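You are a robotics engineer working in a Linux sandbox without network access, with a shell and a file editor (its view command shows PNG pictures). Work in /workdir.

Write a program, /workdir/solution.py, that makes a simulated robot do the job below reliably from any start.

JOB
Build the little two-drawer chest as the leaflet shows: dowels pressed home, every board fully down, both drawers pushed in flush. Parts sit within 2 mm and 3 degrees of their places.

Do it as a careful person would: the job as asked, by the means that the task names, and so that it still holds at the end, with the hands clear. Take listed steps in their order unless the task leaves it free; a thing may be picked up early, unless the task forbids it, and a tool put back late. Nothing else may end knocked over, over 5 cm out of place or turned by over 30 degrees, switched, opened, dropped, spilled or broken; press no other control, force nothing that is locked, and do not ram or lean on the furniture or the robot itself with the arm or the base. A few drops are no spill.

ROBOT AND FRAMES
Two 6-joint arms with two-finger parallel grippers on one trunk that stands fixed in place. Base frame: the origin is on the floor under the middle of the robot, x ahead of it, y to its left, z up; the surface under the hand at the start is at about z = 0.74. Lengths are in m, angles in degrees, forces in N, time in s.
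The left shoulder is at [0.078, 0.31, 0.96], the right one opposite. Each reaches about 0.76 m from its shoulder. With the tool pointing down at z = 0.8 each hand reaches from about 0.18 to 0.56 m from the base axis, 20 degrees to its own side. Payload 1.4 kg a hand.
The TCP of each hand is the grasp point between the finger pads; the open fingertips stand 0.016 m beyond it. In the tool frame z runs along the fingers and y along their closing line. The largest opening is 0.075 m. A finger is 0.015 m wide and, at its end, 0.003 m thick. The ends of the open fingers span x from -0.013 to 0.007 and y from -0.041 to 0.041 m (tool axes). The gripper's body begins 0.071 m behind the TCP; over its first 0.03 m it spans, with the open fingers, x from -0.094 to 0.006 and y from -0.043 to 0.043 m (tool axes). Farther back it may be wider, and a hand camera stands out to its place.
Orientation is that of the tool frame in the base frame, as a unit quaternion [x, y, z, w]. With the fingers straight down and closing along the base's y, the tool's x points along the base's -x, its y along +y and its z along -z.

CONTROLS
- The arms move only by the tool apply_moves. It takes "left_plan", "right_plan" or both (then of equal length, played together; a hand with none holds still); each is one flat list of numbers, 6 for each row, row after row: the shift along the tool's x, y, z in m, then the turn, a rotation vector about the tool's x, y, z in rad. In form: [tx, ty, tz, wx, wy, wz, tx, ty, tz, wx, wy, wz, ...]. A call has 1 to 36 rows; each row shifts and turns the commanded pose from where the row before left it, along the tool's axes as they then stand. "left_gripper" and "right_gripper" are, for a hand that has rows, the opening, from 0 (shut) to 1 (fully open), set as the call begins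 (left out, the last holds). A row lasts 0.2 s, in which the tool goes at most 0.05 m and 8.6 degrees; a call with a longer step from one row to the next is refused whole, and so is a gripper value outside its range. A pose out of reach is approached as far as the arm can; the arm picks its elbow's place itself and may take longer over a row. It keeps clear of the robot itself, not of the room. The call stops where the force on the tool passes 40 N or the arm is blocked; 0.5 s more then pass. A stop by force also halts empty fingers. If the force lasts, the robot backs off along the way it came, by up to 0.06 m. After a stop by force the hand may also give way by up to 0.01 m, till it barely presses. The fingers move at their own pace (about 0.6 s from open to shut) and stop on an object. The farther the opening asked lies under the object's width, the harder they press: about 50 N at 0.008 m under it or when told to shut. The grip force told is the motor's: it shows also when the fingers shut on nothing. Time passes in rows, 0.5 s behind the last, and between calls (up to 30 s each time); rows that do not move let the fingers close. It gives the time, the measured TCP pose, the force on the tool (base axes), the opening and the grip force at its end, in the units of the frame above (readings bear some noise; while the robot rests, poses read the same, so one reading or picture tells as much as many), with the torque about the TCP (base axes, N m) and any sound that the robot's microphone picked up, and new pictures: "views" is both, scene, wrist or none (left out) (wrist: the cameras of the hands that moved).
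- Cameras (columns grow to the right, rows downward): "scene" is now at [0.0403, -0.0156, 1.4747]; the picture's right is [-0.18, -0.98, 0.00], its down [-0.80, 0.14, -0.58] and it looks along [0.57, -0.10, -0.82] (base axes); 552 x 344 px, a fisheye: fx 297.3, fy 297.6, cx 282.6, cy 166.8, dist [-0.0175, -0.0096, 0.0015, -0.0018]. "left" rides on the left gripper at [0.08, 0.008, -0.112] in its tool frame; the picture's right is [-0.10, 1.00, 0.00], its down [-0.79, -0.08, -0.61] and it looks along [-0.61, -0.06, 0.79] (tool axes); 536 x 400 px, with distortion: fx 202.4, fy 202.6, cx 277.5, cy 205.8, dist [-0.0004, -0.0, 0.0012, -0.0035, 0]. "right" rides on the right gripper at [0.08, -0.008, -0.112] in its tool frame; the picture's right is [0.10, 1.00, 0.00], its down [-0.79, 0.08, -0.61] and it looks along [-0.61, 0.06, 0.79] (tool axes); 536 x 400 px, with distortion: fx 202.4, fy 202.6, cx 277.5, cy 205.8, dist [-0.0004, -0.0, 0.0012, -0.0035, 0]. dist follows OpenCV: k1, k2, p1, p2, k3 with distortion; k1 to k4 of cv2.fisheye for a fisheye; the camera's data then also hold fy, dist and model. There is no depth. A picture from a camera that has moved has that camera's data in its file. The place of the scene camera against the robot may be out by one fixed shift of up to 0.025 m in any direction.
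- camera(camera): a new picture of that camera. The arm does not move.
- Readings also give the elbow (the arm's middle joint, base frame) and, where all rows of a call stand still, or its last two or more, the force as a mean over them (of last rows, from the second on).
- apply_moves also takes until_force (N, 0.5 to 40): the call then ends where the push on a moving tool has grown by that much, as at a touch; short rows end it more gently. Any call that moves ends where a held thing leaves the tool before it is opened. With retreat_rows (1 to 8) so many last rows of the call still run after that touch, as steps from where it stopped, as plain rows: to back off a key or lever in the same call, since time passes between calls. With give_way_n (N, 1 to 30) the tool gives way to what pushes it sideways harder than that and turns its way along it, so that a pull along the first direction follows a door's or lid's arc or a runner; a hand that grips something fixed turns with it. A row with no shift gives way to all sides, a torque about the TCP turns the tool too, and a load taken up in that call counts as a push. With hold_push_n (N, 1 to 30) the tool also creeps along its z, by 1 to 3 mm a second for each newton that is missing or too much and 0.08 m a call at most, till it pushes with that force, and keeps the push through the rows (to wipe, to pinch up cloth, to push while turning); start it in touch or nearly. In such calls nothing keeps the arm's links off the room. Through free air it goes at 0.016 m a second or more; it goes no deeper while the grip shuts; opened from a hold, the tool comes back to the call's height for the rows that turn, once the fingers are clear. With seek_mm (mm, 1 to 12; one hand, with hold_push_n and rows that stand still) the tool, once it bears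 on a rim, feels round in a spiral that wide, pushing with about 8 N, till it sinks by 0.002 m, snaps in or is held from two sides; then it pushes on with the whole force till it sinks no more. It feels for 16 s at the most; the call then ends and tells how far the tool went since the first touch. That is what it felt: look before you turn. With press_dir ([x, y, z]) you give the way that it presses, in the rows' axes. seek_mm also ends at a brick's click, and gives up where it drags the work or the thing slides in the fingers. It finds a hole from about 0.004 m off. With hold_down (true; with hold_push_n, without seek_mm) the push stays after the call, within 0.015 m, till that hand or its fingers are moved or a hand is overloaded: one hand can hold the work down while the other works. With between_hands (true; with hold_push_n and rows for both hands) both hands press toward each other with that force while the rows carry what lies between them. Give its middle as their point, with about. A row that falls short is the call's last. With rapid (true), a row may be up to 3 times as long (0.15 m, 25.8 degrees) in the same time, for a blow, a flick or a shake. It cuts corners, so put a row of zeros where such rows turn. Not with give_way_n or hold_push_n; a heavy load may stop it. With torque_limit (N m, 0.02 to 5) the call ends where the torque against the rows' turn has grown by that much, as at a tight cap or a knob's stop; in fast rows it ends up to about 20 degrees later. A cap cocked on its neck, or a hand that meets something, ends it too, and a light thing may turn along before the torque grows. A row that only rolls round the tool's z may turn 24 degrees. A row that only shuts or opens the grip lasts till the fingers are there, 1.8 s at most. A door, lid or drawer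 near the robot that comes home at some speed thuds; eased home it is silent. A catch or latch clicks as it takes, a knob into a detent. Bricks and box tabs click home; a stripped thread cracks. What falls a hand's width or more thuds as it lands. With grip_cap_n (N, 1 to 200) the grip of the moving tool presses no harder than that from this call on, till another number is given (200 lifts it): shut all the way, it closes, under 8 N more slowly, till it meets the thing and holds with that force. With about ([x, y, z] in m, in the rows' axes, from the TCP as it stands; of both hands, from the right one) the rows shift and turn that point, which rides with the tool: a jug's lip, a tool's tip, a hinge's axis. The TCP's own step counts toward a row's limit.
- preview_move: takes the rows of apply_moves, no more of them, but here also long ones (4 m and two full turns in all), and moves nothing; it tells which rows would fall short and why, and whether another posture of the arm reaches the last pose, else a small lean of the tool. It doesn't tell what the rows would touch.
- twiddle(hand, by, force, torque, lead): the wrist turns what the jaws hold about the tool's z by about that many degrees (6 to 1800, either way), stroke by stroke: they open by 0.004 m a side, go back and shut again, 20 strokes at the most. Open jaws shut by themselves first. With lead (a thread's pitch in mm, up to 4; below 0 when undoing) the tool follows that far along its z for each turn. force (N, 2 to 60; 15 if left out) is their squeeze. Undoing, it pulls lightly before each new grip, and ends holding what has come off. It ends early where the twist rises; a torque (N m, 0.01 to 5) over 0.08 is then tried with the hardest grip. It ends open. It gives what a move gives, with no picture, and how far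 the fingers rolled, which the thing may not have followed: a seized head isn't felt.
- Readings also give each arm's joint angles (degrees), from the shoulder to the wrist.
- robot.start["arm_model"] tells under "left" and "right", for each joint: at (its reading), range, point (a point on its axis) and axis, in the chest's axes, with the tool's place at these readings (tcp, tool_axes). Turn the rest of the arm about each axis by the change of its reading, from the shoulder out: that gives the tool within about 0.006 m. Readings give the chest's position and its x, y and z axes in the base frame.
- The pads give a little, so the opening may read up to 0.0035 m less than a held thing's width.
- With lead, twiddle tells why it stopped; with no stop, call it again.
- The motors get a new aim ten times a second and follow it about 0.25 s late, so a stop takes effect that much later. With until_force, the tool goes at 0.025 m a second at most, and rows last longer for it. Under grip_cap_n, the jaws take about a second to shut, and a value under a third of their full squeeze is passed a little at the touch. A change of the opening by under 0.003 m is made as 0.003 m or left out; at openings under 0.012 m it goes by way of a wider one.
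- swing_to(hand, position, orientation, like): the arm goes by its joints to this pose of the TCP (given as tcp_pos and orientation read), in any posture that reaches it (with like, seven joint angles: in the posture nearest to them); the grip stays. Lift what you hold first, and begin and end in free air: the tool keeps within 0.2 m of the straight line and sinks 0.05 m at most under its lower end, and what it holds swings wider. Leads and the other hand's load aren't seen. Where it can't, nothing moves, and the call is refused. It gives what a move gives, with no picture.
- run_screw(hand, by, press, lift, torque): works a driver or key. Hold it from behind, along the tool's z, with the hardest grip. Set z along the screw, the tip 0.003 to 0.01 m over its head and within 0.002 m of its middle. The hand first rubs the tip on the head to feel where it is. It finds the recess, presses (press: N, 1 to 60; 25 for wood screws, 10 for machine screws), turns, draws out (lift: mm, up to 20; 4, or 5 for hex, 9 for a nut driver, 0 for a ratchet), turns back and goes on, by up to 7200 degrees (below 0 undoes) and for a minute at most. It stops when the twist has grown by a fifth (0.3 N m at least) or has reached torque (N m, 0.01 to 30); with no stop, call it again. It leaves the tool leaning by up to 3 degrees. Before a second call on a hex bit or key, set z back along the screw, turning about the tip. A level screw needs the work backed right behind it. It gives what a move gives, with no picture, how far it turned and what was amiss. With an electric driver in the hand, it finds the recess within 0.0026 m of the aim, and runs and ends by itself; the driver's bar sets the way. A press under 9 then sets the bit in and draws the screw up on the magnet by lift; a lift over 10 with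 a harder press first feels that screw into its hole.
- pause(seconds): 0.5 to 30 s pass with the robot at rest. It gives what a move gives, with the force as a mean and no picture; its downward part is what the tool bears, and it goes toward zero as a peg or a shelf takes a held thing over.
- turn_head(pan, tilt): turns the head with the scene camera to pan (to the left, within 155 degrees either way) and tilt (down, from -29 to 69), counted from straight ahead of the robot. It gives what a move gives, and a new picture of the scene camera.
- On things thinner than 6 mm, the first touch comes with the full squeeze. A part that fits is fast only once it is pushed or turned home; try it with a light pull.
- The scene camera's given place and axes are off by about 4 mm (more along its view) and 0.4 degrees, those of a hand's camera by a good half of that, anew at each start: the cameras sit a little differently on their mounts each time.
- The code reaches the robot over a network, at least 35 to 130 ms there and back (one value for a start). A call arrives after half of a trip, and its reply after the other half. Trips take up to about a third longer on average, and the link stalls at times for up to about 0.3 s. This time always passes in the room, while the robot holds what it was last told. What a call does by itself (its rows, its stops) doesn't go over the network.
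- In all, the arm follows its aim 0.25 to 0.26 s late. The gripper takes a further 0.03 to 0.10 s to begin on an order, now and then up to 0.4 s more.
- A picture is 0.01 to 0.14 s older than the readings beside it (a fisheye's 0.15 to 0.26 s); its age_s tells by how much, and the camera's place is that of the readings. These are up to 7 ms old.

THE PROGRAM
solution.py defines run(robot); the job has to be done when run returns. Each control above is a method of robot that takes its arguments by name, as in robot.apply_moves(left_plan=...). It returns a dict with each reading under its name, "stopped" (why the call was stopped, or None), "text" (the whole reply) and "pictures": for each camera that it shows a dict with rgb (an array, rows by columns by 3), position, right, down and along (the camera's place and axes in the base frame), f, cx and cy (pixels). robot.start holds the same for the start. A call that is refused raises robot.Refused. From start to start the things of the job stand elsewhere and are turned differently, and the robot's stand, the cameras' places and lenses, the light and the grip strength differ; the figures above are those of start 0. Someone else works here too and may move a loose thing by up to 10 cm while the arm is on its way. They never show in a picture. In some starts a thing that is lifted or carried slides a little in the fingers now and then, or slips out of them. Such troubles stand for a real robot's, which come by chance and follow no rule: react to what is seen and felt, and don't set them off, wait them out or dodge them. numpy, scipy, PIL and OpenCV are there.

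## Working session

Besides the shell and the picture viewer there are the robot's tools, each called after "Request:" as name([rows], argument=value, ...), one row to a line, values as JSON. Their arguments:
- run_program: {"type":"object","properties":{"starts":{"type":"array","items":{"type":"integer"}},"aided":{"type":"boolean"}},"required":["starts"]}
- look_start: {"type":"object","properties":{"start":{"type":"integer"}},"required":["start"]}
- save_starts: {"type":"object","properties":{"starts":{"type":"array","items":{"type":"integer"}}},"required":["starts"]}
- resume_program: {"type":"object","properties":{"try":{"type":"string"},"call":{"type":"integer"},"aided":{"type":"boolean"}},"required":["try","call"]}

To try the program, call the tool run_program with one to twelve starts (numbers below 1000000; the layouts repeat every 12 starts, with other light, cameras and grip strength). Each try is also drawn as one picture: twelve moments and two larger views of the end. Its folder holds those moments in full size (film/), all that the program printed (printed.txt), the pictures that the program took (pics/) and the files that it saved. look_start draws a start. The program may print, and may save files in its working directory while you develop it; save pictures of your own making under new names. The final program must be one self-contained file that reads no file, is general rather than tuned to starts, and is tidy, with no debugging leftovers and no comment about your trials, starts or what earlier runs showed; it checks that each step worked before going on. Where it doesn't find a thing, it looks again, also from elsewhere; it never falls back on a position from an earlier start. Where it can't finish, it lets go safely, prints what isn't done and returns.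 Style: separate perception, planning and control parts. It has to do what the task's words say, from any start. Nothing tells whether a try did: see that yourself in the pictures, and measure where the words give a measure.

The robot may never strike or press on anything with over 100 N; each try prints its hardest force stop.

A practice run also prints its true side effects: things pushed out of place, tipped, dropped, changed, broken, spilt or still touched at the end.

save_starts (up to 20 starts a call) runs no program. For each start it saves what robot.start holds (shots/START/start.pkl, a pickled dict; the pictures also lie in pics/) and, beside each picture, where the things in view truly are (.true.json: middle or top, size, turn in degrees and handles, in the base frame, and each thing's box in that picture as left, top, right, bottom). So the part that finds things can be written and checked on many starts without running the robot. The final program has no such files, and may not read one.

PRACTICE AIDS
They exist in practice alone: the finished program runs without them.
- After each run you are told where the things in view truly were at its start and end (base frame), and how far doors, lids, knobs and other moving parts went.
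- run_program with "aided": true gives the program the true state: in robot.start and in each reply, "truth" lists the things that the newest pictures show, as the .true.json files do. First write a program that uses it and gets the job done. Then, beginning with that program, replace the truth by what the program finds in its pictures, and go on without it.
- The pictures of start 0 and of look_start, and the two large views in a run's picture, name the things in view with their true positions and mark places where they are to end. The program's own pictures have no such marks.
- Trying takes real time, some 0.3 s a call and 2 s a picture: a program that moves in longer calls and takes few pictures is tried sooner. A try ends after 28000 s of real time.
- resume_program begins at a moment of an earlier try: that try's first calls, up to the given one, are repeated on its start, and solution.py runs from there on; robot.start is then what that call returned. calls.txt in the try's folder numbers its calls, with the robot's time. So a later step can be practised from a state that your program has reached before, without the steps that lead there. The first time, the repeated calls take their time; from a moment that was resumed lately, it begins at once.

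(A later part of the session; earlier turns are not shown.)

```bash
cd /workdir; sed -n 1,355p src/d_vision.py; cat src/e_calibration.py
```

```text
# ======================================================================================
# Perception: pictures, outlines of the parts in them, and fits of poses to the outlines
# ======================================================================================

# Usual log brightness and log red/blue ratio of each material; unknown for OTHER.
TINT = np.array([[np.nan, np.nan], [0, 0.05], [-0.8, -0.45], [-0.4, 0.6], [-0.4, 0.3],
                 [-1.6, 0.05], [-1.2, 0.65], [-0.15, 0.0]])
BOX_EDGES = [(axis, a, b) for axis in range(3) for a in (0, 1) for b in (0, 1)]


class Picture:
    """One picture, its lens, and the camera's pose in the board frame."""

    def __init__(self, data, hand=None):
        self.hand = hand
        self.rgb = data['rgb'].astype(np.float32)
        self.size = np.array(self.rgb.shape[1::-1])
        self.focal = np.array([data['f'], data.get('fy', data['f'])])
        self.centre = np.array([data['cx'], data['cy']])
        self.dist = np.r_[data.get('dist', ()), np.zeros(5)][:5]
        self.fisheye = data.get('model') == 'fisheye'
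        u, _, v = np.linalg.svd(np.array([data['right'], data['down'], data['along']]).T)
        self.given = pose(data['position'], u @ v)
        self.pose = self.given
        self.cov = self.solids = self.free = self.outline = self.counts = None
        self.blockers, self.sound = [], False

    def bend(self, xy):
        r2 = np.sum(xy * xy, axis=-1, keepdims=True)
        if self.fisheye:
            r = np.sqrt(r2) + 1e-12
            angle = np.arctan(r)
            return xy * angle * np.polyval(np.r_[self.dist[3::-1], 1], angle ** 2) / r
        k1, k2, p1, p2, k3 = self.dist
        p = np.array([p2, p1])
        return xy * (1 + r2 * (k1 + r2 * (k2 + r2 * k3)) + 2 * (xy @ p)[..., None]) + p * r2

    def project(self, points):
        """Pixels and depths of points of the board frame."""
        local = (points - self.pose[:3, 3]) @ self.pose[:3, :3]
        depth = local[..., 2]
        xy = np.clip(local[..., :2] / np.maximum(depth, 1e-4)[..., None], -8, 8)
        return self.bend(xy) * self.focal + self.centre, depth

    def rays(self, pixels):
        """Directions through pixels, scaled to unit depth."""
        bent = (np.asarray(pixels, float) - self.centre) / self.focal
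        if self.fisheye:
            r = np.linalg.norm(bent, axis=-1, keepdims=True) + 1e-12
            angle = r
            for _ in range(4):
                angle = r / np.polyval(np.r_[self.dist[3::-1], 1], angle ** 2)
            xy = bent * np.tan(np.minimum(angle, 1.5)) / r
        else:
            xy = bent
            for _ in range(3):
                xy = xy + bent - self.bend(xy)
        return np.concatenate([xy, np.ones_like(xy[..., :1])], axis=-1) @ self.pose[:3, :3].T

    def on_level(self, pixels, z):
        rays = self.rays(pixels)
        return self.pose[:3, 3] + rays * ((z - self.pose[2, 3]) / rays[..., 2:])

    def inside(self, pixels, margin=2):
        return np.all((pixels > margin) & (pixels < self.size - 1 - margin), axis=-1)

    def sample(self, pixels, image=None):
        image = self.rgb if image is None else image
        flat = pixels.reshape(-1, pixels.shape[-2], 2).astype(np.float32)
        values = cv2.remap(image, flat, None, cv2.INTER_LINEAR, borderMode=cv2.BORDER_REPLICATE)
        return values.reshape(pixels.shape[:-1] + image.shape[2:])


class Solids:
    """The boxes of some parts as they stand, for rays and distances."""

    def __init__(self, parts, bulk=True):
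        rows = [(part, lo, hi, colour) for part in parts for lo, hi, colour in part.boxes + part.bulk * bulk]
        self.parts = [row[0] for row in rows]
        self.axes = np.array([part.pose[:3, :3] for part in self.parts]).reshape(-1, 3, 3)
        self.middle = np.array([apply(part.pose, (lo + hi) / 2) for part, lo, hi, _ in rows]).reshape(-1, 3)
        self.half = np.array([(hi - lo) / 2 for _, lo, hi, _ in rows]).reshape(-1, 3)
        self.colour = np.array([row[3] for row in rows] + [OTHER])

    def entries(self, origin, rays):
        """For each ray and each box the depth at which it enters (infinite if never), and that for each pair of faces."""
        rays = rays.reshape(-1, 3).astype(np.float32)
        start = np.einsum('bji,bj->bi', self.axes, origin - self.middle)
        enters, leave = [], np.inf
        for axis in range(3):
            slope = 1 / (rays @ self.axes[:, :, axis].T.astype(np.float32) + np.float32(1e-9))
            middle = -start[:, axis].astype(np.float32) * slope
            reach = self.half[:, axis].astype(np.float32) * np.abs(slope)
            enters.append(middle - reach)
            leave = np.minimum(leave, middle + reach)
        enter = np.maximum(np.maximum(enters[0], enters[1]), enters[2])
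        enter[(enter > leave) | (enter < 0.02)] = np.inf
        return enter, enters

    def cast(self, origin, rays):
        """For each ray the depth of the first hit, the box (-1 for none) and its face."""
        shape, (enter, enters) = rays.shape[:-1], self.entries(origin, rays)
        box = enter.argmin(axis=1)
        row = np.arange(len(box))
        depth = enter[row, box]
        face = np.argmax([e[row, box] for e in enters], axis=0)
        none = np.isinf(depth)
        return depth.reshape(shape), np.where(none, -1, box).reshape(shape), np.where(none, 0, face).reshape(shape)

    def distance(self, points, far=0.04, steep=1.0):
        """Signed distance of each point from the nearest box, up to a limit; heights count steep times."""
        flat = points.reshape(-1, 3).astype(np.float32)
        order = np.argsort(flat[:, 1])
        x, y, z = ordered = np.ascontiguousarray(flat[order].T)
        least = np.full(len(flat), far, np.float32)
        reach = np.einsum('bij,bj->bi', np.abs(self.axes), self.half) + far
        low, high = self.middle - reach, self.middle + reach
        for b in np.flatnonzero(np.all((high > ordered.min(axis=1)) & (low < ordered.max(axis=1)), axis=1)):
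            i, j = np.searchsorted(y, np.float32([low[b, 1], high[b, 1]]))
            near = i + np.flatnonzero((z[i:j] < high[b, 2]) & (x[i:j] > low[b, 0]) & (x[i:j] < high[b, 0]))
            beyond = np.abs(self.axes[b].T @ (ordered[:, near] - self.middle[b][:, None])) - self.half[b][:, None]
            beyond[np.abs(self.axes[b, 2]).argmax()] *= steep
            outside = np.sqrt(np.square(np.maximum(beyond, 0)).sum(axis=0))
            least[near] = np.minimum(least[near], outside + np.minimum(beyond.max(axis=0), 0))
        result = np.empty_like(least)
        result[order] = least
        return result.reshape(points.shape[:-1])


def box_pieces(picture, part):
    """Short pieces (from, to) of the box edges of a part that face the camera."""
    eye = apply(inverse(part.pose), picture.pose[:3, 3])
    lines = []
    for lo, hi, _ in part.boxes:
        ends = (lo, hi)
        facing = (eye < lo, eye > hi)
        for axis, a, b in BOX_EDGES:
            i, j = (axis + 1) % 3, (axis + 2) % 3
            if facing[a][i] or facing[b][j]:
                line = np.array([lo, hi])
                line[:, i], line[:, j] = ends[a][i], ends[b][j]
                lines.append(line)
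    if not lines:
        return np.zeros((0, 2, 3))
    lines = apply(part.pose, np.array(lines))
    share = np.linspace(0, 1, 41)
    pixels, depth = picture.project(lines[:, :1] + share[:, None] * (lines[:, 1:] - lines[:, :1]))
    seen = picture.inside(pixels, -10) & (depth > 0.02)
    lengths = np.linalg.norm(np.diff(pixels, axis=1), axis=2) * (seen[:, 1:] & seen[:, :-1])
    pieces = [np.zeros((0, 2, 3))]
    for line, run in zip(lines, np.c_[np.zeros(len(lines)), np.cumsum(lengths, axis=1)]):
        if run[-1] > 7:
            cuts = np.interp(np.linspace(1.5, run[-1] - 1.5, int(run[-1] / 16) + 2), run, share)
            points = line[0] + cuts[:, None] * (line[1] - line[0])
            pieces.append(np.stack([points[:-1], points[1:]], axis=1))
    return np.concatenate(pieces)


def round_pieces(picture, points):
    """Short pieces of the outline of a convex round piece, with its inside on their left."""
    pixels, depth = picture.project(points)
    if depth.min() < 0.02 or not picture.inside(pixels).any():
        return np.zeros((0, 2, 3))
    hull = cv2.convexHull(pixels.astype(np.float32), clockwise=True, returnPoints=False)[:, 0]
    hull = np.r_[hull, hull[0]]
    run = np.r_[0, np.cumsum(np.linalg.norm(np.diff(pixels[hull], axis=0), axis=1))]
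    if run[-1] < 11:
        return np.zeros((0, 2, 3))
    middles = np.linspace(0, run[-1], max(6, int(run[-1] / 4)), endpoint=False)
    at = (middles[:, None] + [-0.8, 0.8]) % run[-1]
    return np.stack([np.interp(at, run, points[hull, axis]) for axis in range(3)], axis=-1)


class Outline:
    """The pieces of outline that a picture should show of some parts."""

    def __init__(self, picture, parts, solids):
        pieces, owner, colour = [np.zeros((0, 2, 3))], [], []
        for index, part in enumerate(parts):
            if part.edges:
                groups = [(round_pieces(picture, apply(part.pose, points)), c) for points, c in part.rounds]
                for found, c in groups + [(box_pieces(picture, part), -1)]:
                    pieces.append(found)
                    owner += [index] * len(found)
                    colour += [c] * len(found)
        pieces, owner, colour = np.concatenate(pieces), np.array(owner, int), np.array(colour, int)
        pixels, depth = picture.project(pieces)
        along = unit(pixels[:, 1] - pixels[:, 0] + 1e-9)
        normal = np.c_[-along[:, 1], along[:, 0]]
        across = pixels[:, :, None] + np.array([-2.6, -0.8, 0.8, 2.6])[:, None] * normal[:, None, None]
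        hit, box, face = solids.cast(picture.pose[:3, 3], picture.rays(across))
        label, seen = box * 3 + face, solids.colour[box]
        is_round = colour >= 0
        hidden = hit < (depth * 0.96 - 0.002)[:, :, None]
        grazing = picture.focal[0] * 0.06
        near = np.abs(hit - depth[:, :, None]) < depth[:, :, None] / grazing
        index_of = {id(part): index for index, part in enumerate(parts)}
        own = np.array([index_of.get(id(part), -1) for part in solids.parts] + [-1])[box] == owner[:, None, None]
        step = (label[:, :, 1] != label[:, :, 2]) & np.any((own & near)[:, :, 1:3], axis=2)
        flush = (face[:, :, 1] == face[:, :, 2]) & (seen[:, :, 1] == seen[:, :, 2]) & np.all(near[:, :, 1:3], axis=2)
        step &= ~(flush & np.all(own[:, :, 1:3], axis=2))
        contrast = seen[:, :, 1] != seen[:, :, 2]
        alone = (label[:, :, 0] == label[:, :, 1]) & (label[:, :, 2] == label[:, :, 3])
        plain = (seen[:, :, 0] == seen[:, :, 1]) & (seen[:, :, 2] == seen[:, :, 3])
        good_box = np.all(step & (alone | (contrast & plain)), axis=1) & np.all(seen[:, 0] == seen[:, 1], axis=1)
        covered = hit < (depth - 0.0006 - depth / picture.focal[0])[:, :, None]
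        sunk = np.any(covered[:, :, 1], axis=1) & (colour != BLACK)
        good_round = ~sunk & ~np.any(hidden[:, :, :2] | (hidden & ~own)[:, :, 2:], axis=(1, 2))
        keep = np.where(is_round, good_round, good_box) & np.all(picture.inside(pixels, 4), axis=1)
        sides = np.c_[np.where(is_round, colour, seen[:, 0, 1]), seen[:, 0, 2]]

        self.picture, self.owner, self.sides = picture, owner[keep], sides[keep]
        self.pixels, self.normal, self.points = pixels[keep], normal[keep], pieces[keep].mean(axis=1)
        self.noise = np.where(is_round, 0.5, np.where(np.all(alone & contrast, axis=1), 0.3, 0.55))[keep]
        moved = picture.project(self.points[:, None] + np.vstack([np.zeros(3), 1e-4 * np.eye(3)]))[0]
        self.slope = np.einsum('nij,nj->ni', moved[:, 1:] - moved[:, :1], self.normal) / 1e-4
        self.trust = np.zeros(len(self.owner))

    def search(self, reach):
        """The four likeliest edges across each piece: their offsets in pixels and their weights."""
        if len(self.owner) == 0:
            return np.zeros((0, 4)), np.zeros((0, 4))
        steps = np.arange(-reach - 2, reach + 2.1, 0.5)
        share = np.linspace(0, 1, 7)[:, None]
        line = self.pixels[:, :1] + share * (self.pixels[:, 1:] - self.pixels[:, :1])
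        profile = self.picture.sample(line[:, :, None] + steps[:, None] * self.normal[:, None, None]).mean(axis=1)
        change = profile[:, 3:] + profile[:, 2:-1] - profile[:, 1:-2] - profile[:, :-3]
        strength = np.sqrt(np.square(change).mean(axis=2)) / 2
        before, middle, after = strength[:, :-2], strength[:, 1:-1], strength[:, 2:]
        fine = 0.25 * (after - before) / np.maximum(2 * middle - before - after, 1e-3)
        offsets = (steps[2:-3] + 0.25) + np.clip(fine, -0.25, 0.25)
        logs = np.log(profile + 12)
        jump = logs[:, :-5] - logs[:, 5:]
        light, tint = jump.mean(axis=2), jump[..., 0] - jump[..., 2]
        expected = TINT[self.sides[:, 0]] - TINT[self.sides[:, 1]]
        misfit = np.square((light - expected[:, :1]) / 0.6) + np.square((tint - 0.8 * expected[:, 1:]) / 0.28)
        match = np.where(np.isnan(misfit), 0.4, 0.04 + np.exp(-0.5 * np.nan_to_num(misfit)))
        weights = np.where((middle >= before) & (middle > after), match * middle ** 2 / (middle ** 2 + 36), 0)
        best = np.argsort(-weights * (1 - 0.3 * np.abs(offsets) / reach), axis=1)[:, :4]
        return np.take_along_axis(offsets, best, 1), np.take_along_axis(weights, best, 1)

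    def jacobian(self, T):
        """Pixels that each piece moves for a step of a frame T that carries it."""
        return np.c_[self.slope @ T[:3, :3], np.cross(self.points - T[:3, 3], self.slope) @ T[:3, :3]]


def agreement(offsets, weights, moved, width):
    """Weight of each found edge when the pieces have moved so far."""
    return weights * np.exp(-0.5 * np.square((offsets - moved[..., None]) / width))


def solve_offsets(J, offsets, weights, noise, mean, cov, widths, starts):
    """The robust step that lays the pieces on their edges, and its information matrix."""
    prior = np.linalg.inv(cov)
    trials = [np.zeros(len(mean))]
    if starts:
        draws = np.random.default_rng(0).standard_normal((starts, len(mean))) @ np.linalg.cholesky(cov).T + mean
        scores = agreement(offsets, weights, draws @ J.T, widths[0]).max(axis=2).sum(axis=1)
        trials += list(draws[np.argsort(-scores)[:5]])
    best = None
    rows = np.arange(len(J))
    for step in trials:
        for width in widths:
            for _ in range(2):
                support = agreement(offsets, weights, J @ step, width)
                choice = support.argmax(axis=1)
                trust = support[rows, choice] / (support.sum(axis=1) + 0.12)
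                scale = trust / (noise ** 2 + max(width - 0.7, 0) ** 2)
                information = J.T @ (J * scale[:, None])
                step = np.linalg.solve(information + prior, J.T @ (scale * offsets[rows, choice]) + prior @ mean)
        score = 3 * trust.sum() - 0.5 * (step - mean) @ prior @ (step - mean)
        if best is None or score > best[0]:
            best = score, step, information, trust
    return best[1:]


def fit(pictures, parts, free=(), blockers=()):
    """Adjusts the pictures' cameras and the free parts to the edges; all need a covariance.

    A held part rides on the camera of its hand, another on its base.  Returns for each part
    the number of pieces of outline that were looked for and the number found.
    """
    blocks = list(pictures) + list(free)
    cameras = {picture.hand: picture for picture in pictures}
    carrier = {id(part): cameras.get(part.hand) if part.hand else part.base for part in list(parts) + list(blockers)}
    size = 6 * len(blocks)
    cov = np.zeros((size, size))
    for i, block in enumerate(blocks):
        cov[6 * i:6 * i + 6, 6 * i:6 * i + 6] = block.cov
    total = np.zeros(size)
    reach = None
    for _ in range(4):
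        solids = Solids(list(parts) + list(blockers), bulk=False)
        outlines = [Outline(picture, parts, solids) for picture in pictures]
        J = np.zeros((sum(len(o.owner) for o in outlines), size))
        first = 0
        for outline in outlines:
            rows = slice(first, first + len(outline.owner))
            first = rows.stop
            for i, block in enumerate(blocks):
                rides = np.array([part is block or carrier[id(part)] is block for part in parts], float)
                sign = rides[outline.owner] - (block is outline.picture)
                J[rows, 6 * i:6 * i + 6] = sign[:, None] * outline.jacobian(block.pose)
        owner = np.concatenate([o.owner for o in outlines])
        if len(J) == 0:
            trust, information = np.zeros(0), 0
            break
        if reach is None:
            doubts = np.sqrt(np.sum(J @ cov * J, axis=1))
            doubt = max(np.percentile(doubts[owner == i], 80) for i in np.unique(owner))
            reach = int(np.clip(2.5 * doubt + 2, 4, 36))
        offsets, weights = map(np.concatenate, zip(*(outline.search(reach) for outline in outlines)))
        noise = np.concatenate([outline.noise for outline in outlines])
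        widths = np.geomspace(np.clip(reach / 4, 1.2, 4), 0.7, 3 if reach <= 4 else 5)
        starts = 0 if reach <= 5 else min(25 * reach, 600)
        step, information, trust = solve_offsets(J, offsets, weights, noise, -total, cov, widths, starts)
        total += step
        for i, block in enumerate(blocks):
            before, block.pose = block.pose, block.pose @ step_pose(step[6 * i:6 * i + 6])
            for part in list(parts) + list(blockers):
                if carrier[id(part)] is block:
                    part.pose = block.pose @ inverse(before) @ part.pose
        moved = np.abs(J @ step).max()
        if moved < 0.7 and reach <= 6:
            break
        reach = 4 if moved < 8 else 6
    after = np.linalg.inv(information + np.linalg.inv(cov))
    for i, block in enumerate(blocks):
        block.cov = after[6 * i:6 * i + 6, 6 * i:6 * i + 6]
    first = 0
    for outline in outlines:
        outline.trust = trust[first:first + len(outline.owner)]
        outline.picture.outline = outline
        first += len(outline.owner)
    return {part: (int(np.sum(owner == i)), int(np.sum(trust[owner == i] > 0.4))) for i, part in enumerate(parts)}


def refine(pictures, parts, free, blockers):
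    """Fits, but keeps only what the edges bear out.  Returns the parts that were found."""
    before = {part: (part.pose, part.cov) for part in free}
    for part in free:
        part.stir(0.1)
    counts = fit(pictures, parts, free, blockers)
    seen = [part for part, (looked, found) in counts.items() if found >= max(6, 0.5 * looked)]
    for picture in pictures:
        found = (picture.outline.trust > 0.4) & np.array([part in seen for part in parts])[picture.outline.owner]
        picture.sound, picture.counts = found.sum() >= max(6, 0.36 * len(found)), counts
    for part in free:
        if part not in seen:
            part.pose, part.cov = before[part]
    return seen




class Calibration:
    """Learns from the pictures where the hands truly are for given joint readings.

    A Kalman filter holds the board's pose in the base frame and, for each arm, a shift and a
    tilt of its base, joint offsets, sag, play, the camera's seat and a slowly changing rest.
    """

    BOARD = 4
    ARM = 35
    REST = np.r_[[0.15 * DEG] * 6, [0.4 * MM] * 3]
    PRIOR = np.r_[[12 * MM] * 3, [0.4 * DEG] * 2, np.array([1, 2, 2, 3, 2.5, 3.5]) * DEG, [0.7 * DEG] * 3,
                  [0.06 * DEG] * 6, [1.5 * MM] * 3, [0.2 * DEG] * 3, REST]
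    PLAY = np.array([-0.03, -0.09, 0, -0.05, -0.1, -0.13]) * DEG
    NOISE = spread(0.15, 0.15, 0.15, 0.05, 0.05, 0.05)

    def __init__(self, seats):
        self.seat = seats
        self.fingers = {hand: inverse(seats[hand]) for hand in HANDS}
        self.state = np.zeros(self.BOARD + 2 * self.ARM)
        self.cov = np.diag(np.square(np.r_[np.zeros(self.BOARD), self.PRIOR, self.PRIOR]))

    def span(self, hand):
        first = self.BOARD + self.ARM * HANDS.index(hand)
        return slice(first, first + self.ARM)

    def board(self, state=None):
        """The board's pose in the base frame."""
        state = self.state if state is None else state
        return pose(state[:3], rot_z(state[3]))

    def set_board(self, T, shift, turn):
        self.state[:self.BOARD] = *T[:3, 3], heading(T)
        self.doubt_board(shift, turn, lift=shift / 2)

    def doubt_board(self, shift, turn, lift=0.0):
        self.cov[:self.BOARD, :self.BOARD] += np.diag(np.square([shift, shift, lift, turn]))

    def terms(self, hand, state):
        """Board frame from the arm's own frame, and the camera's seat on the tool."""
        a = state[self.span(hand)]
        base = pose(SHOULDER[hand] + a[:3] + a[32:], rot_about([a[3], a[4], 0])) @ pose(-SHOULDER[hand])
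        return inverse(self.board(state)) @ base, self.seat[hand] @ step_pose(a[20:26])

    def offsets(self, hand, q, sense, state):
        a = state[self.span(hand)]
        upper, fore, tool = np.sin([q[..., 1], q[..., 1] + q[..., 2] - FOREARM_BEND, q[..., 1:4].sum(axis=-1)])
        sag = np.stack([0 * upper, a[11] * (upper + fore), a[12] * fore, a[13] * tool, 0 * upper, 0 * upper], axis=-1)
        return a[5:11] + sag + (self.PLAY + a[14:20]) * sense + a[26:32]

    def camera(self, hand, q, sense, state=None):
        state = self.state if state is None else state
        frame, seat = self.terms(hand, state)
        true = q + self.offsets(hand, q, sense, state)
        return frame @ (forward(true, hand) if true.ndim == 1 else np.array([forward(t, hand) for t in true])) @ seat

    def tool(self, hand, q, sense=0.0):
        """True pose of the fingers in the board frame, at one or many sets of readings."""
        return self.camera(hand, q, sense) @ self.fingers[hand]

    def joints(self, hand, tools, sense=0.0):
        """The readings at which the fingers are at one or many poses of the board frame."""
        frame, seat = self.terms(hand, self.state)
        true = backward(inverse(frame) @ tools @ inverse(seat @ self.fingers[hand]), hand)
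        return true - self.offsets(hand, true - self.state[self.span(hand)][5:11], sense, self.state)

    def travelled(self, hand, angle):
        """The unexplained rest of the error fades and is renewed as the joints travel."""
        rest = np.arange(len(self.state))[self.span(hand)][26:]
        keep = np.exp(-0.04 - angle / (25 * DEG))
        self.state[rest] *= keep
        self.cov[rest] *= keep
        self.cov[:, rest] *= keep
        self.cov[rest, rest] += (1 - keep ** 2) * self.REST ** 2

    def expect(self, hand, q, sense):
        """The camera's pose, its covariance, and how it depends on the state."""
        T = self.camera(hand, q, sense)
        H = np.zeros((6, len(self.state)))
        back = inverse(T)
        for i in np.r_[:self.BOARD, self.span(hand)]:
            state = self.state.copy()
            state[i] += 1e-6
            D = back @ self.camera(hand, q, sense, state)
            H[:, i] = np.array([D[0, 3], D[1, 3], D[2, 3], D[2, 1], D[0, 2], D[1, 0]]) / 1e-6
        return T, H @ self.cov @ H.T + self.NOISE, H

    def learn(self, hand, q, sense, picture):
        """Takes in a camera pose that was fitted with the expected one as its prior."""
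        T, S, H = self.expect(hand, q, sense)
        gain = self.cov @ H.T @ np.linalg.inv(S)
        self.state += gain @ step_between(T, picture.pose)
        self.state += gain @ step_between(self.camera(hand, q, sense), picture.pose) * (np.trace(S[3:, 3:]) > DEG ** 2)
        values, vectors = np.linalg.eigh(S - picture.cov)
        self.cov -= gain @ (vectors * np.maximum(values, 0)) @ vectors.T @ gain.T
        self.cov = (self.cov + self.cov.T) / 2
```

```bash
cd /workdir; cat src/a_geometry.py; cat dev/ed.py; cat dev/mock.py | head -120
```

```text
"""Builds the two-drawer chest of the leaflet with a two-armed robot.

The work is described in the frame of the blue work board (x away from the robot, y to the
left, z up from the board's face).  The parts of the program are: geometry and kit, arm model,
perception, planning, control, and the steps of the job.
"""
import contextlib
import copy
import functools
import itertools

import cv2
import numpy as np
from scipy.spatial.transform import Rotation

MM = 0.001
DEG = np.pi / 180
HANDS = ('left', 'right')
UP = np.array([0, 0, 1.0])


class Trouble(Exception):
    """A step could not be done the way it was tried."""


# A step also fails if a computation in it finds nothing to work on.
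MISHAPS = (Trouble, ValueError, LookupError, cv2.error)


# ======================================================================================
# Geometry
# ======================================================================================

def rot_x(a):
    c, s = np.cos(a), np.sin(a)
    return np.array([[1, 0, 0], [0, c, -s], [0, s, c]])


def rot_y(a):
    c, s = np.cos(a), np.sin(a)
    return np.array([[c, 0, s], [0, 1, 0], [-s, 0, c]])


def rot_z(a):
    c, s = np.cos(a), np.sin(a)
    return np.array([[c, -s, 0], [s, c, 0], [0, 0, 1]])


def rot_about(vector):
    return cv2.Rodrigues(np.asarray(vector, float))[0]


def rotvec(R):
    return Rotation.from_matrix(R).as_rotvec()


def pose(p=(0, 0, 0), R=None):
    T = np.eye(4)
    T[:3, 3] = p
    if R is not None:
        T[:3, :3] = R
    return T


def inverse(T):
    return np.linalg.inv(T)


def apply(T, points):
    """One or many points, moved by one or many poses."""
    points = np.asarray(points)
    shift = T[..., :3, 3] if T.ndim == 2 or points.ndim == 1 else T[..., None, :3, 3]
    return points @ np.swapaxes(T[..., :3, :3], -1, -2) + shift


def step_pose(step):
    """Pose of a small step: a shift and a rotation vector."""
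    return pose(step[:3], rot_about(step[3:]))


def step_between(A, B):
    """The step, in the axes of A, that leads from pose A to pose B."""
    return np.r_[A[:3, :3].T @ (B[:3, 3] - A[:3, 3]), rotvec(A[:3, :3].T @ B[:3, :3])]


def shifted(T, shift):
    T = T.copy()
    T[..., :3, 3] += shift
    return T


def raised(T, height):
    return shifted(T, (0, 0, height))


def blend(A, B, share):
    return A @ step_pose(share * step_between(A, B))


def unit(v):
    v = np.asarray(v, float)
    return v / np.linalg.norm(v, axis=-1, keepdims=True)


def heading(T):
    return np.arctan2(T[1, 0], T[0, 0])


def surface(lo, hi, spacing):
    """Points on the faces of a box."""
    counts = np.maximum(np.ceil((hi - lo) / spacing).astype(int), 1)
    cells = np.stack(np.meshgrid(*(np.arange(n + 1) for n in counts)), axis=-1).reshape(-1, 3)
    return lo + (hi - lo) * cells[np.any((cells == 0) | (cells == counts), axis=1)] / counts


def spread(x, y, z, rx, ry, rz):
    """Covariance of a pose from standard deviations in millimetres and degrees."""
    return np.diag(np.square([x * MM, y * MM, z * MM, rx * DEG, ry * DEG, rz * DEG]))
def sub(f,a,b):
    f='/workdir/'+f; s=open(f).read(); assert a in s,(f,a); open(f,'w').write(s.replace(a,b,1))
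def cut(f,a,b,new):
    f='/workdir/'+f; s=open(f).read(); i=s.index(a); j=s.index(b,i) if b else len(s); open(f,'w').write(s[:i]+new+s[j:])
import glob as _g
for _f in _g.glob('/workdir/src/[a-z]_*.py'): globals()[_f.split('/')[-1][0].upper()]='src/'+_f.split('/')[-1]
# usage: python3 dev/mock.py layouts... : runs solution.py (dev build) against a kinematic stand-in
import sys,os,pickle
exec(compile(open('/workdir/solution.py').read(),'/workdir/solution.py','exec'))
LAY=pickle.load(open('/tmp/lay.pkl','rb'))
class Mock:
    class Refused(Exception): pass
    def __init__(s,st):
        s.B,s.T,A,s.seats=LAY[st]; s.q={h:A[h]['q'] for h in HANDS}; s.w={h:0.075 for h in HANDS}; s.t=0; s.shut=0.006; s.sink=0.012
        s.start=s.reply(); s.start['pictures']={h:s.pic(h) for h in HANDS}
    def pic(s,h):
        T=forward(s.q[h],h)@s.seats[h]
        return dict(rgb=np.zeros((400,536,3),np.uint8),f=202,cx=277,cy=205,position=T[:3,3],right=T[:3,0],down=T[:3,1],along=T[:3,2])
    def reply(s):
        r={'t':s.t,'stopped':None,'truth':[]}
        for h in HANDS:
            pl,_,T=chain(s.q[h],h); q=s.q[h]/DEG; sd=-1 if h=='left' else 1
            r.update({h+'_tcp_pos':T[:3,3],h+'_orientation':Rotation.from_matrix(T[:3,:3]).as_quat(),h+'_elbow':pl[2],h+'_width':s.w[h],h+'_wrist_force':[0,0,0],h+'_grasp_force':0,
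              h+'_joint angles':[sd*q[0],q[1],0,q[2],q[3],sd*q[4]+90,sd*q[5]]})
        return r
    def apply_moves(s,**k):
        out={}
        for h in HANDS:
            if h+'_plan' in k:
                rows=np.reshape(k[h+'_plan'],(-1,6)); T=forward(s.q[h],h)
                assert 1<=len(rows)<=36 and np.all(np.isfinite(rows)),rows
                if np.linalg.norm(rows[:,:3],axis=1).max()>0.05 or np.linalg.norm(rows[:,3:],axis=1).max()>8.6*DEG: raise s.Refused('long row')
                if 'hold_push_n' in k: rows=np.vstack([rows,np.r_[np.array(k['press_dir'])*s.sink,0,0,0]]); out['heard']='snap'
                for row in rows:
                    T=T@step_pose(row); q=backward(T,h)
                    if joint_room(q)<-4.5*DEG or apply(T,np.array([[.1,y,-.138] for y in (-.022,.022)]))[:,0].min()<0.155 and 0.1<abs(T[1,3])<0.45: out[h+' hand out of reach']=str(q/DEG); break
                    s.q[h]=q
                if h+'_gripper' in k: s.w[h]=k[h+'_gripper']*0.075 or s.shut
        s.t+=0.2*len(rows)+0.6; return {**s.reply(),**out}
    def swing_to(s,**k): s.t+=0.8; return s.reply()
    def pause(s,seconds): s.t+=seconds; return s.reply()
def m_begin(sv):
    r=P.robot; w=sv.world; sv.cal.set_board(r.B,0,0)
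    sv.rig.follow({h:np.linspace(sv.rig.arms[h].q,parked(h),8)[1:] for h in HANDS},0.04)
    for t in r.T:
        if 'drawer' in t['name']: w.drawers.append(make_drawer(inverse(r.B)@pose([*t['centre'][:2],0.749],rot_z((t['yaw']+90)*DEG))@pose([-0.0495,0,0])))
def m_find(sv,*a,**k):
    r=P.robot
    for t in r.T:
        if 'dowel' in t['name'] and not t.get('given'):
            t['given']=1; T=pose(t['centre'],rot_z((t['yaw']+90)*DEG)@rot_y(np.pi/2*(t['tilt']>45))); table=t['foot_top_z'][0]<0.747
            T[2,3]=0.744 if table else 0.753 if t['tilt']>45 else T[2,3]
            sv.world.dowels.append(make_dowel(inverse(sv.cal.board() if table else r.B)@T))
def m_look(rig,*hands):
    rig.hold_still(*hands); return [None],rig.world.parts()
def m_grip(b,hand,*widths): 
    P.robot.shut=widths[0]-0.001
    if len(widths)==2 and abs(P.robot.dowel.pose[:3,2]@b.rig.tool(hand)[:3,1])>0.9: P.robot.shut=0.028
wrap(Dowelling,'clamp',before=lambda s,h,d:setattr(P.robot,'dowel',d))
def m_nudged(dw,r,d,push):
    d.pose=shifted(d.pose,0.55*(push.end-push.tool)[:3,3]); say('stroke',mm((push.end-push.tool)[:3,3]),'tilt',round(np.arccos(-push.tool[2,2])/DEG),(dw.plan.cal.joints(push.hand,push.tool)/DEG).round())
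    if d not in dw.world.dowels: dw.world.dowels.append(d)
wrap(Dowelling,'nudge',m_nudged); wrap(Carcass,'mount',before=lambda s,p,g,pegs:setattr(P.robot,'sink',pegs-0.008))
wrap(Carcass,'thread',before=lambda s,*a:setattr(P.robot,'sink',0.008))
wrap(Carcass,'misfit',before=lambda s,p,g,*a:setattr(p,'pose',s.chest.pose@g))
wrap(Dowelling,'bear_down',lambda s,r,d,st,f:setattr(s.rig,'snaps',s.rig.snaps+((st-s.rig.tool(d.hand))[2,3]>0.005)))
after_look=lambda *a:None; likeliest=lambda pic,part,*a:part; Survey.check_board=lambda s:say("check_board")
_course=Rig.course; Rig.course=lambda s,h,g,force=0,**k:_course(s,h,g,**k)
Survey.begin=m_begin; Survey.find_dowels=m_find; Survey.update_dowels=lambda *a:None; Rig.look=m_look; wrap(Bench,'grip',before=m_grip)
if os.path.exists('/workdir/dev/mock2.py'): exec(open('/workdir/dev/mock2.py').read())
keep=lambda *a:None; true_board=lambda:P.robot.B
for st in map(int,sys.argv[1:]):
    sys.stdout.flush()
    if os.fork()==0:
        os.makedirs(f'/tmp/mock{st}',exist_ok=True); os.chdir(f'/tmp/mock{st}'); os.system('rm -f log.txt'); print('layout',st,end=': ')
        run(Mock(st)); sys.stdout.flush(); os._exit(0)
    os.wait()
```

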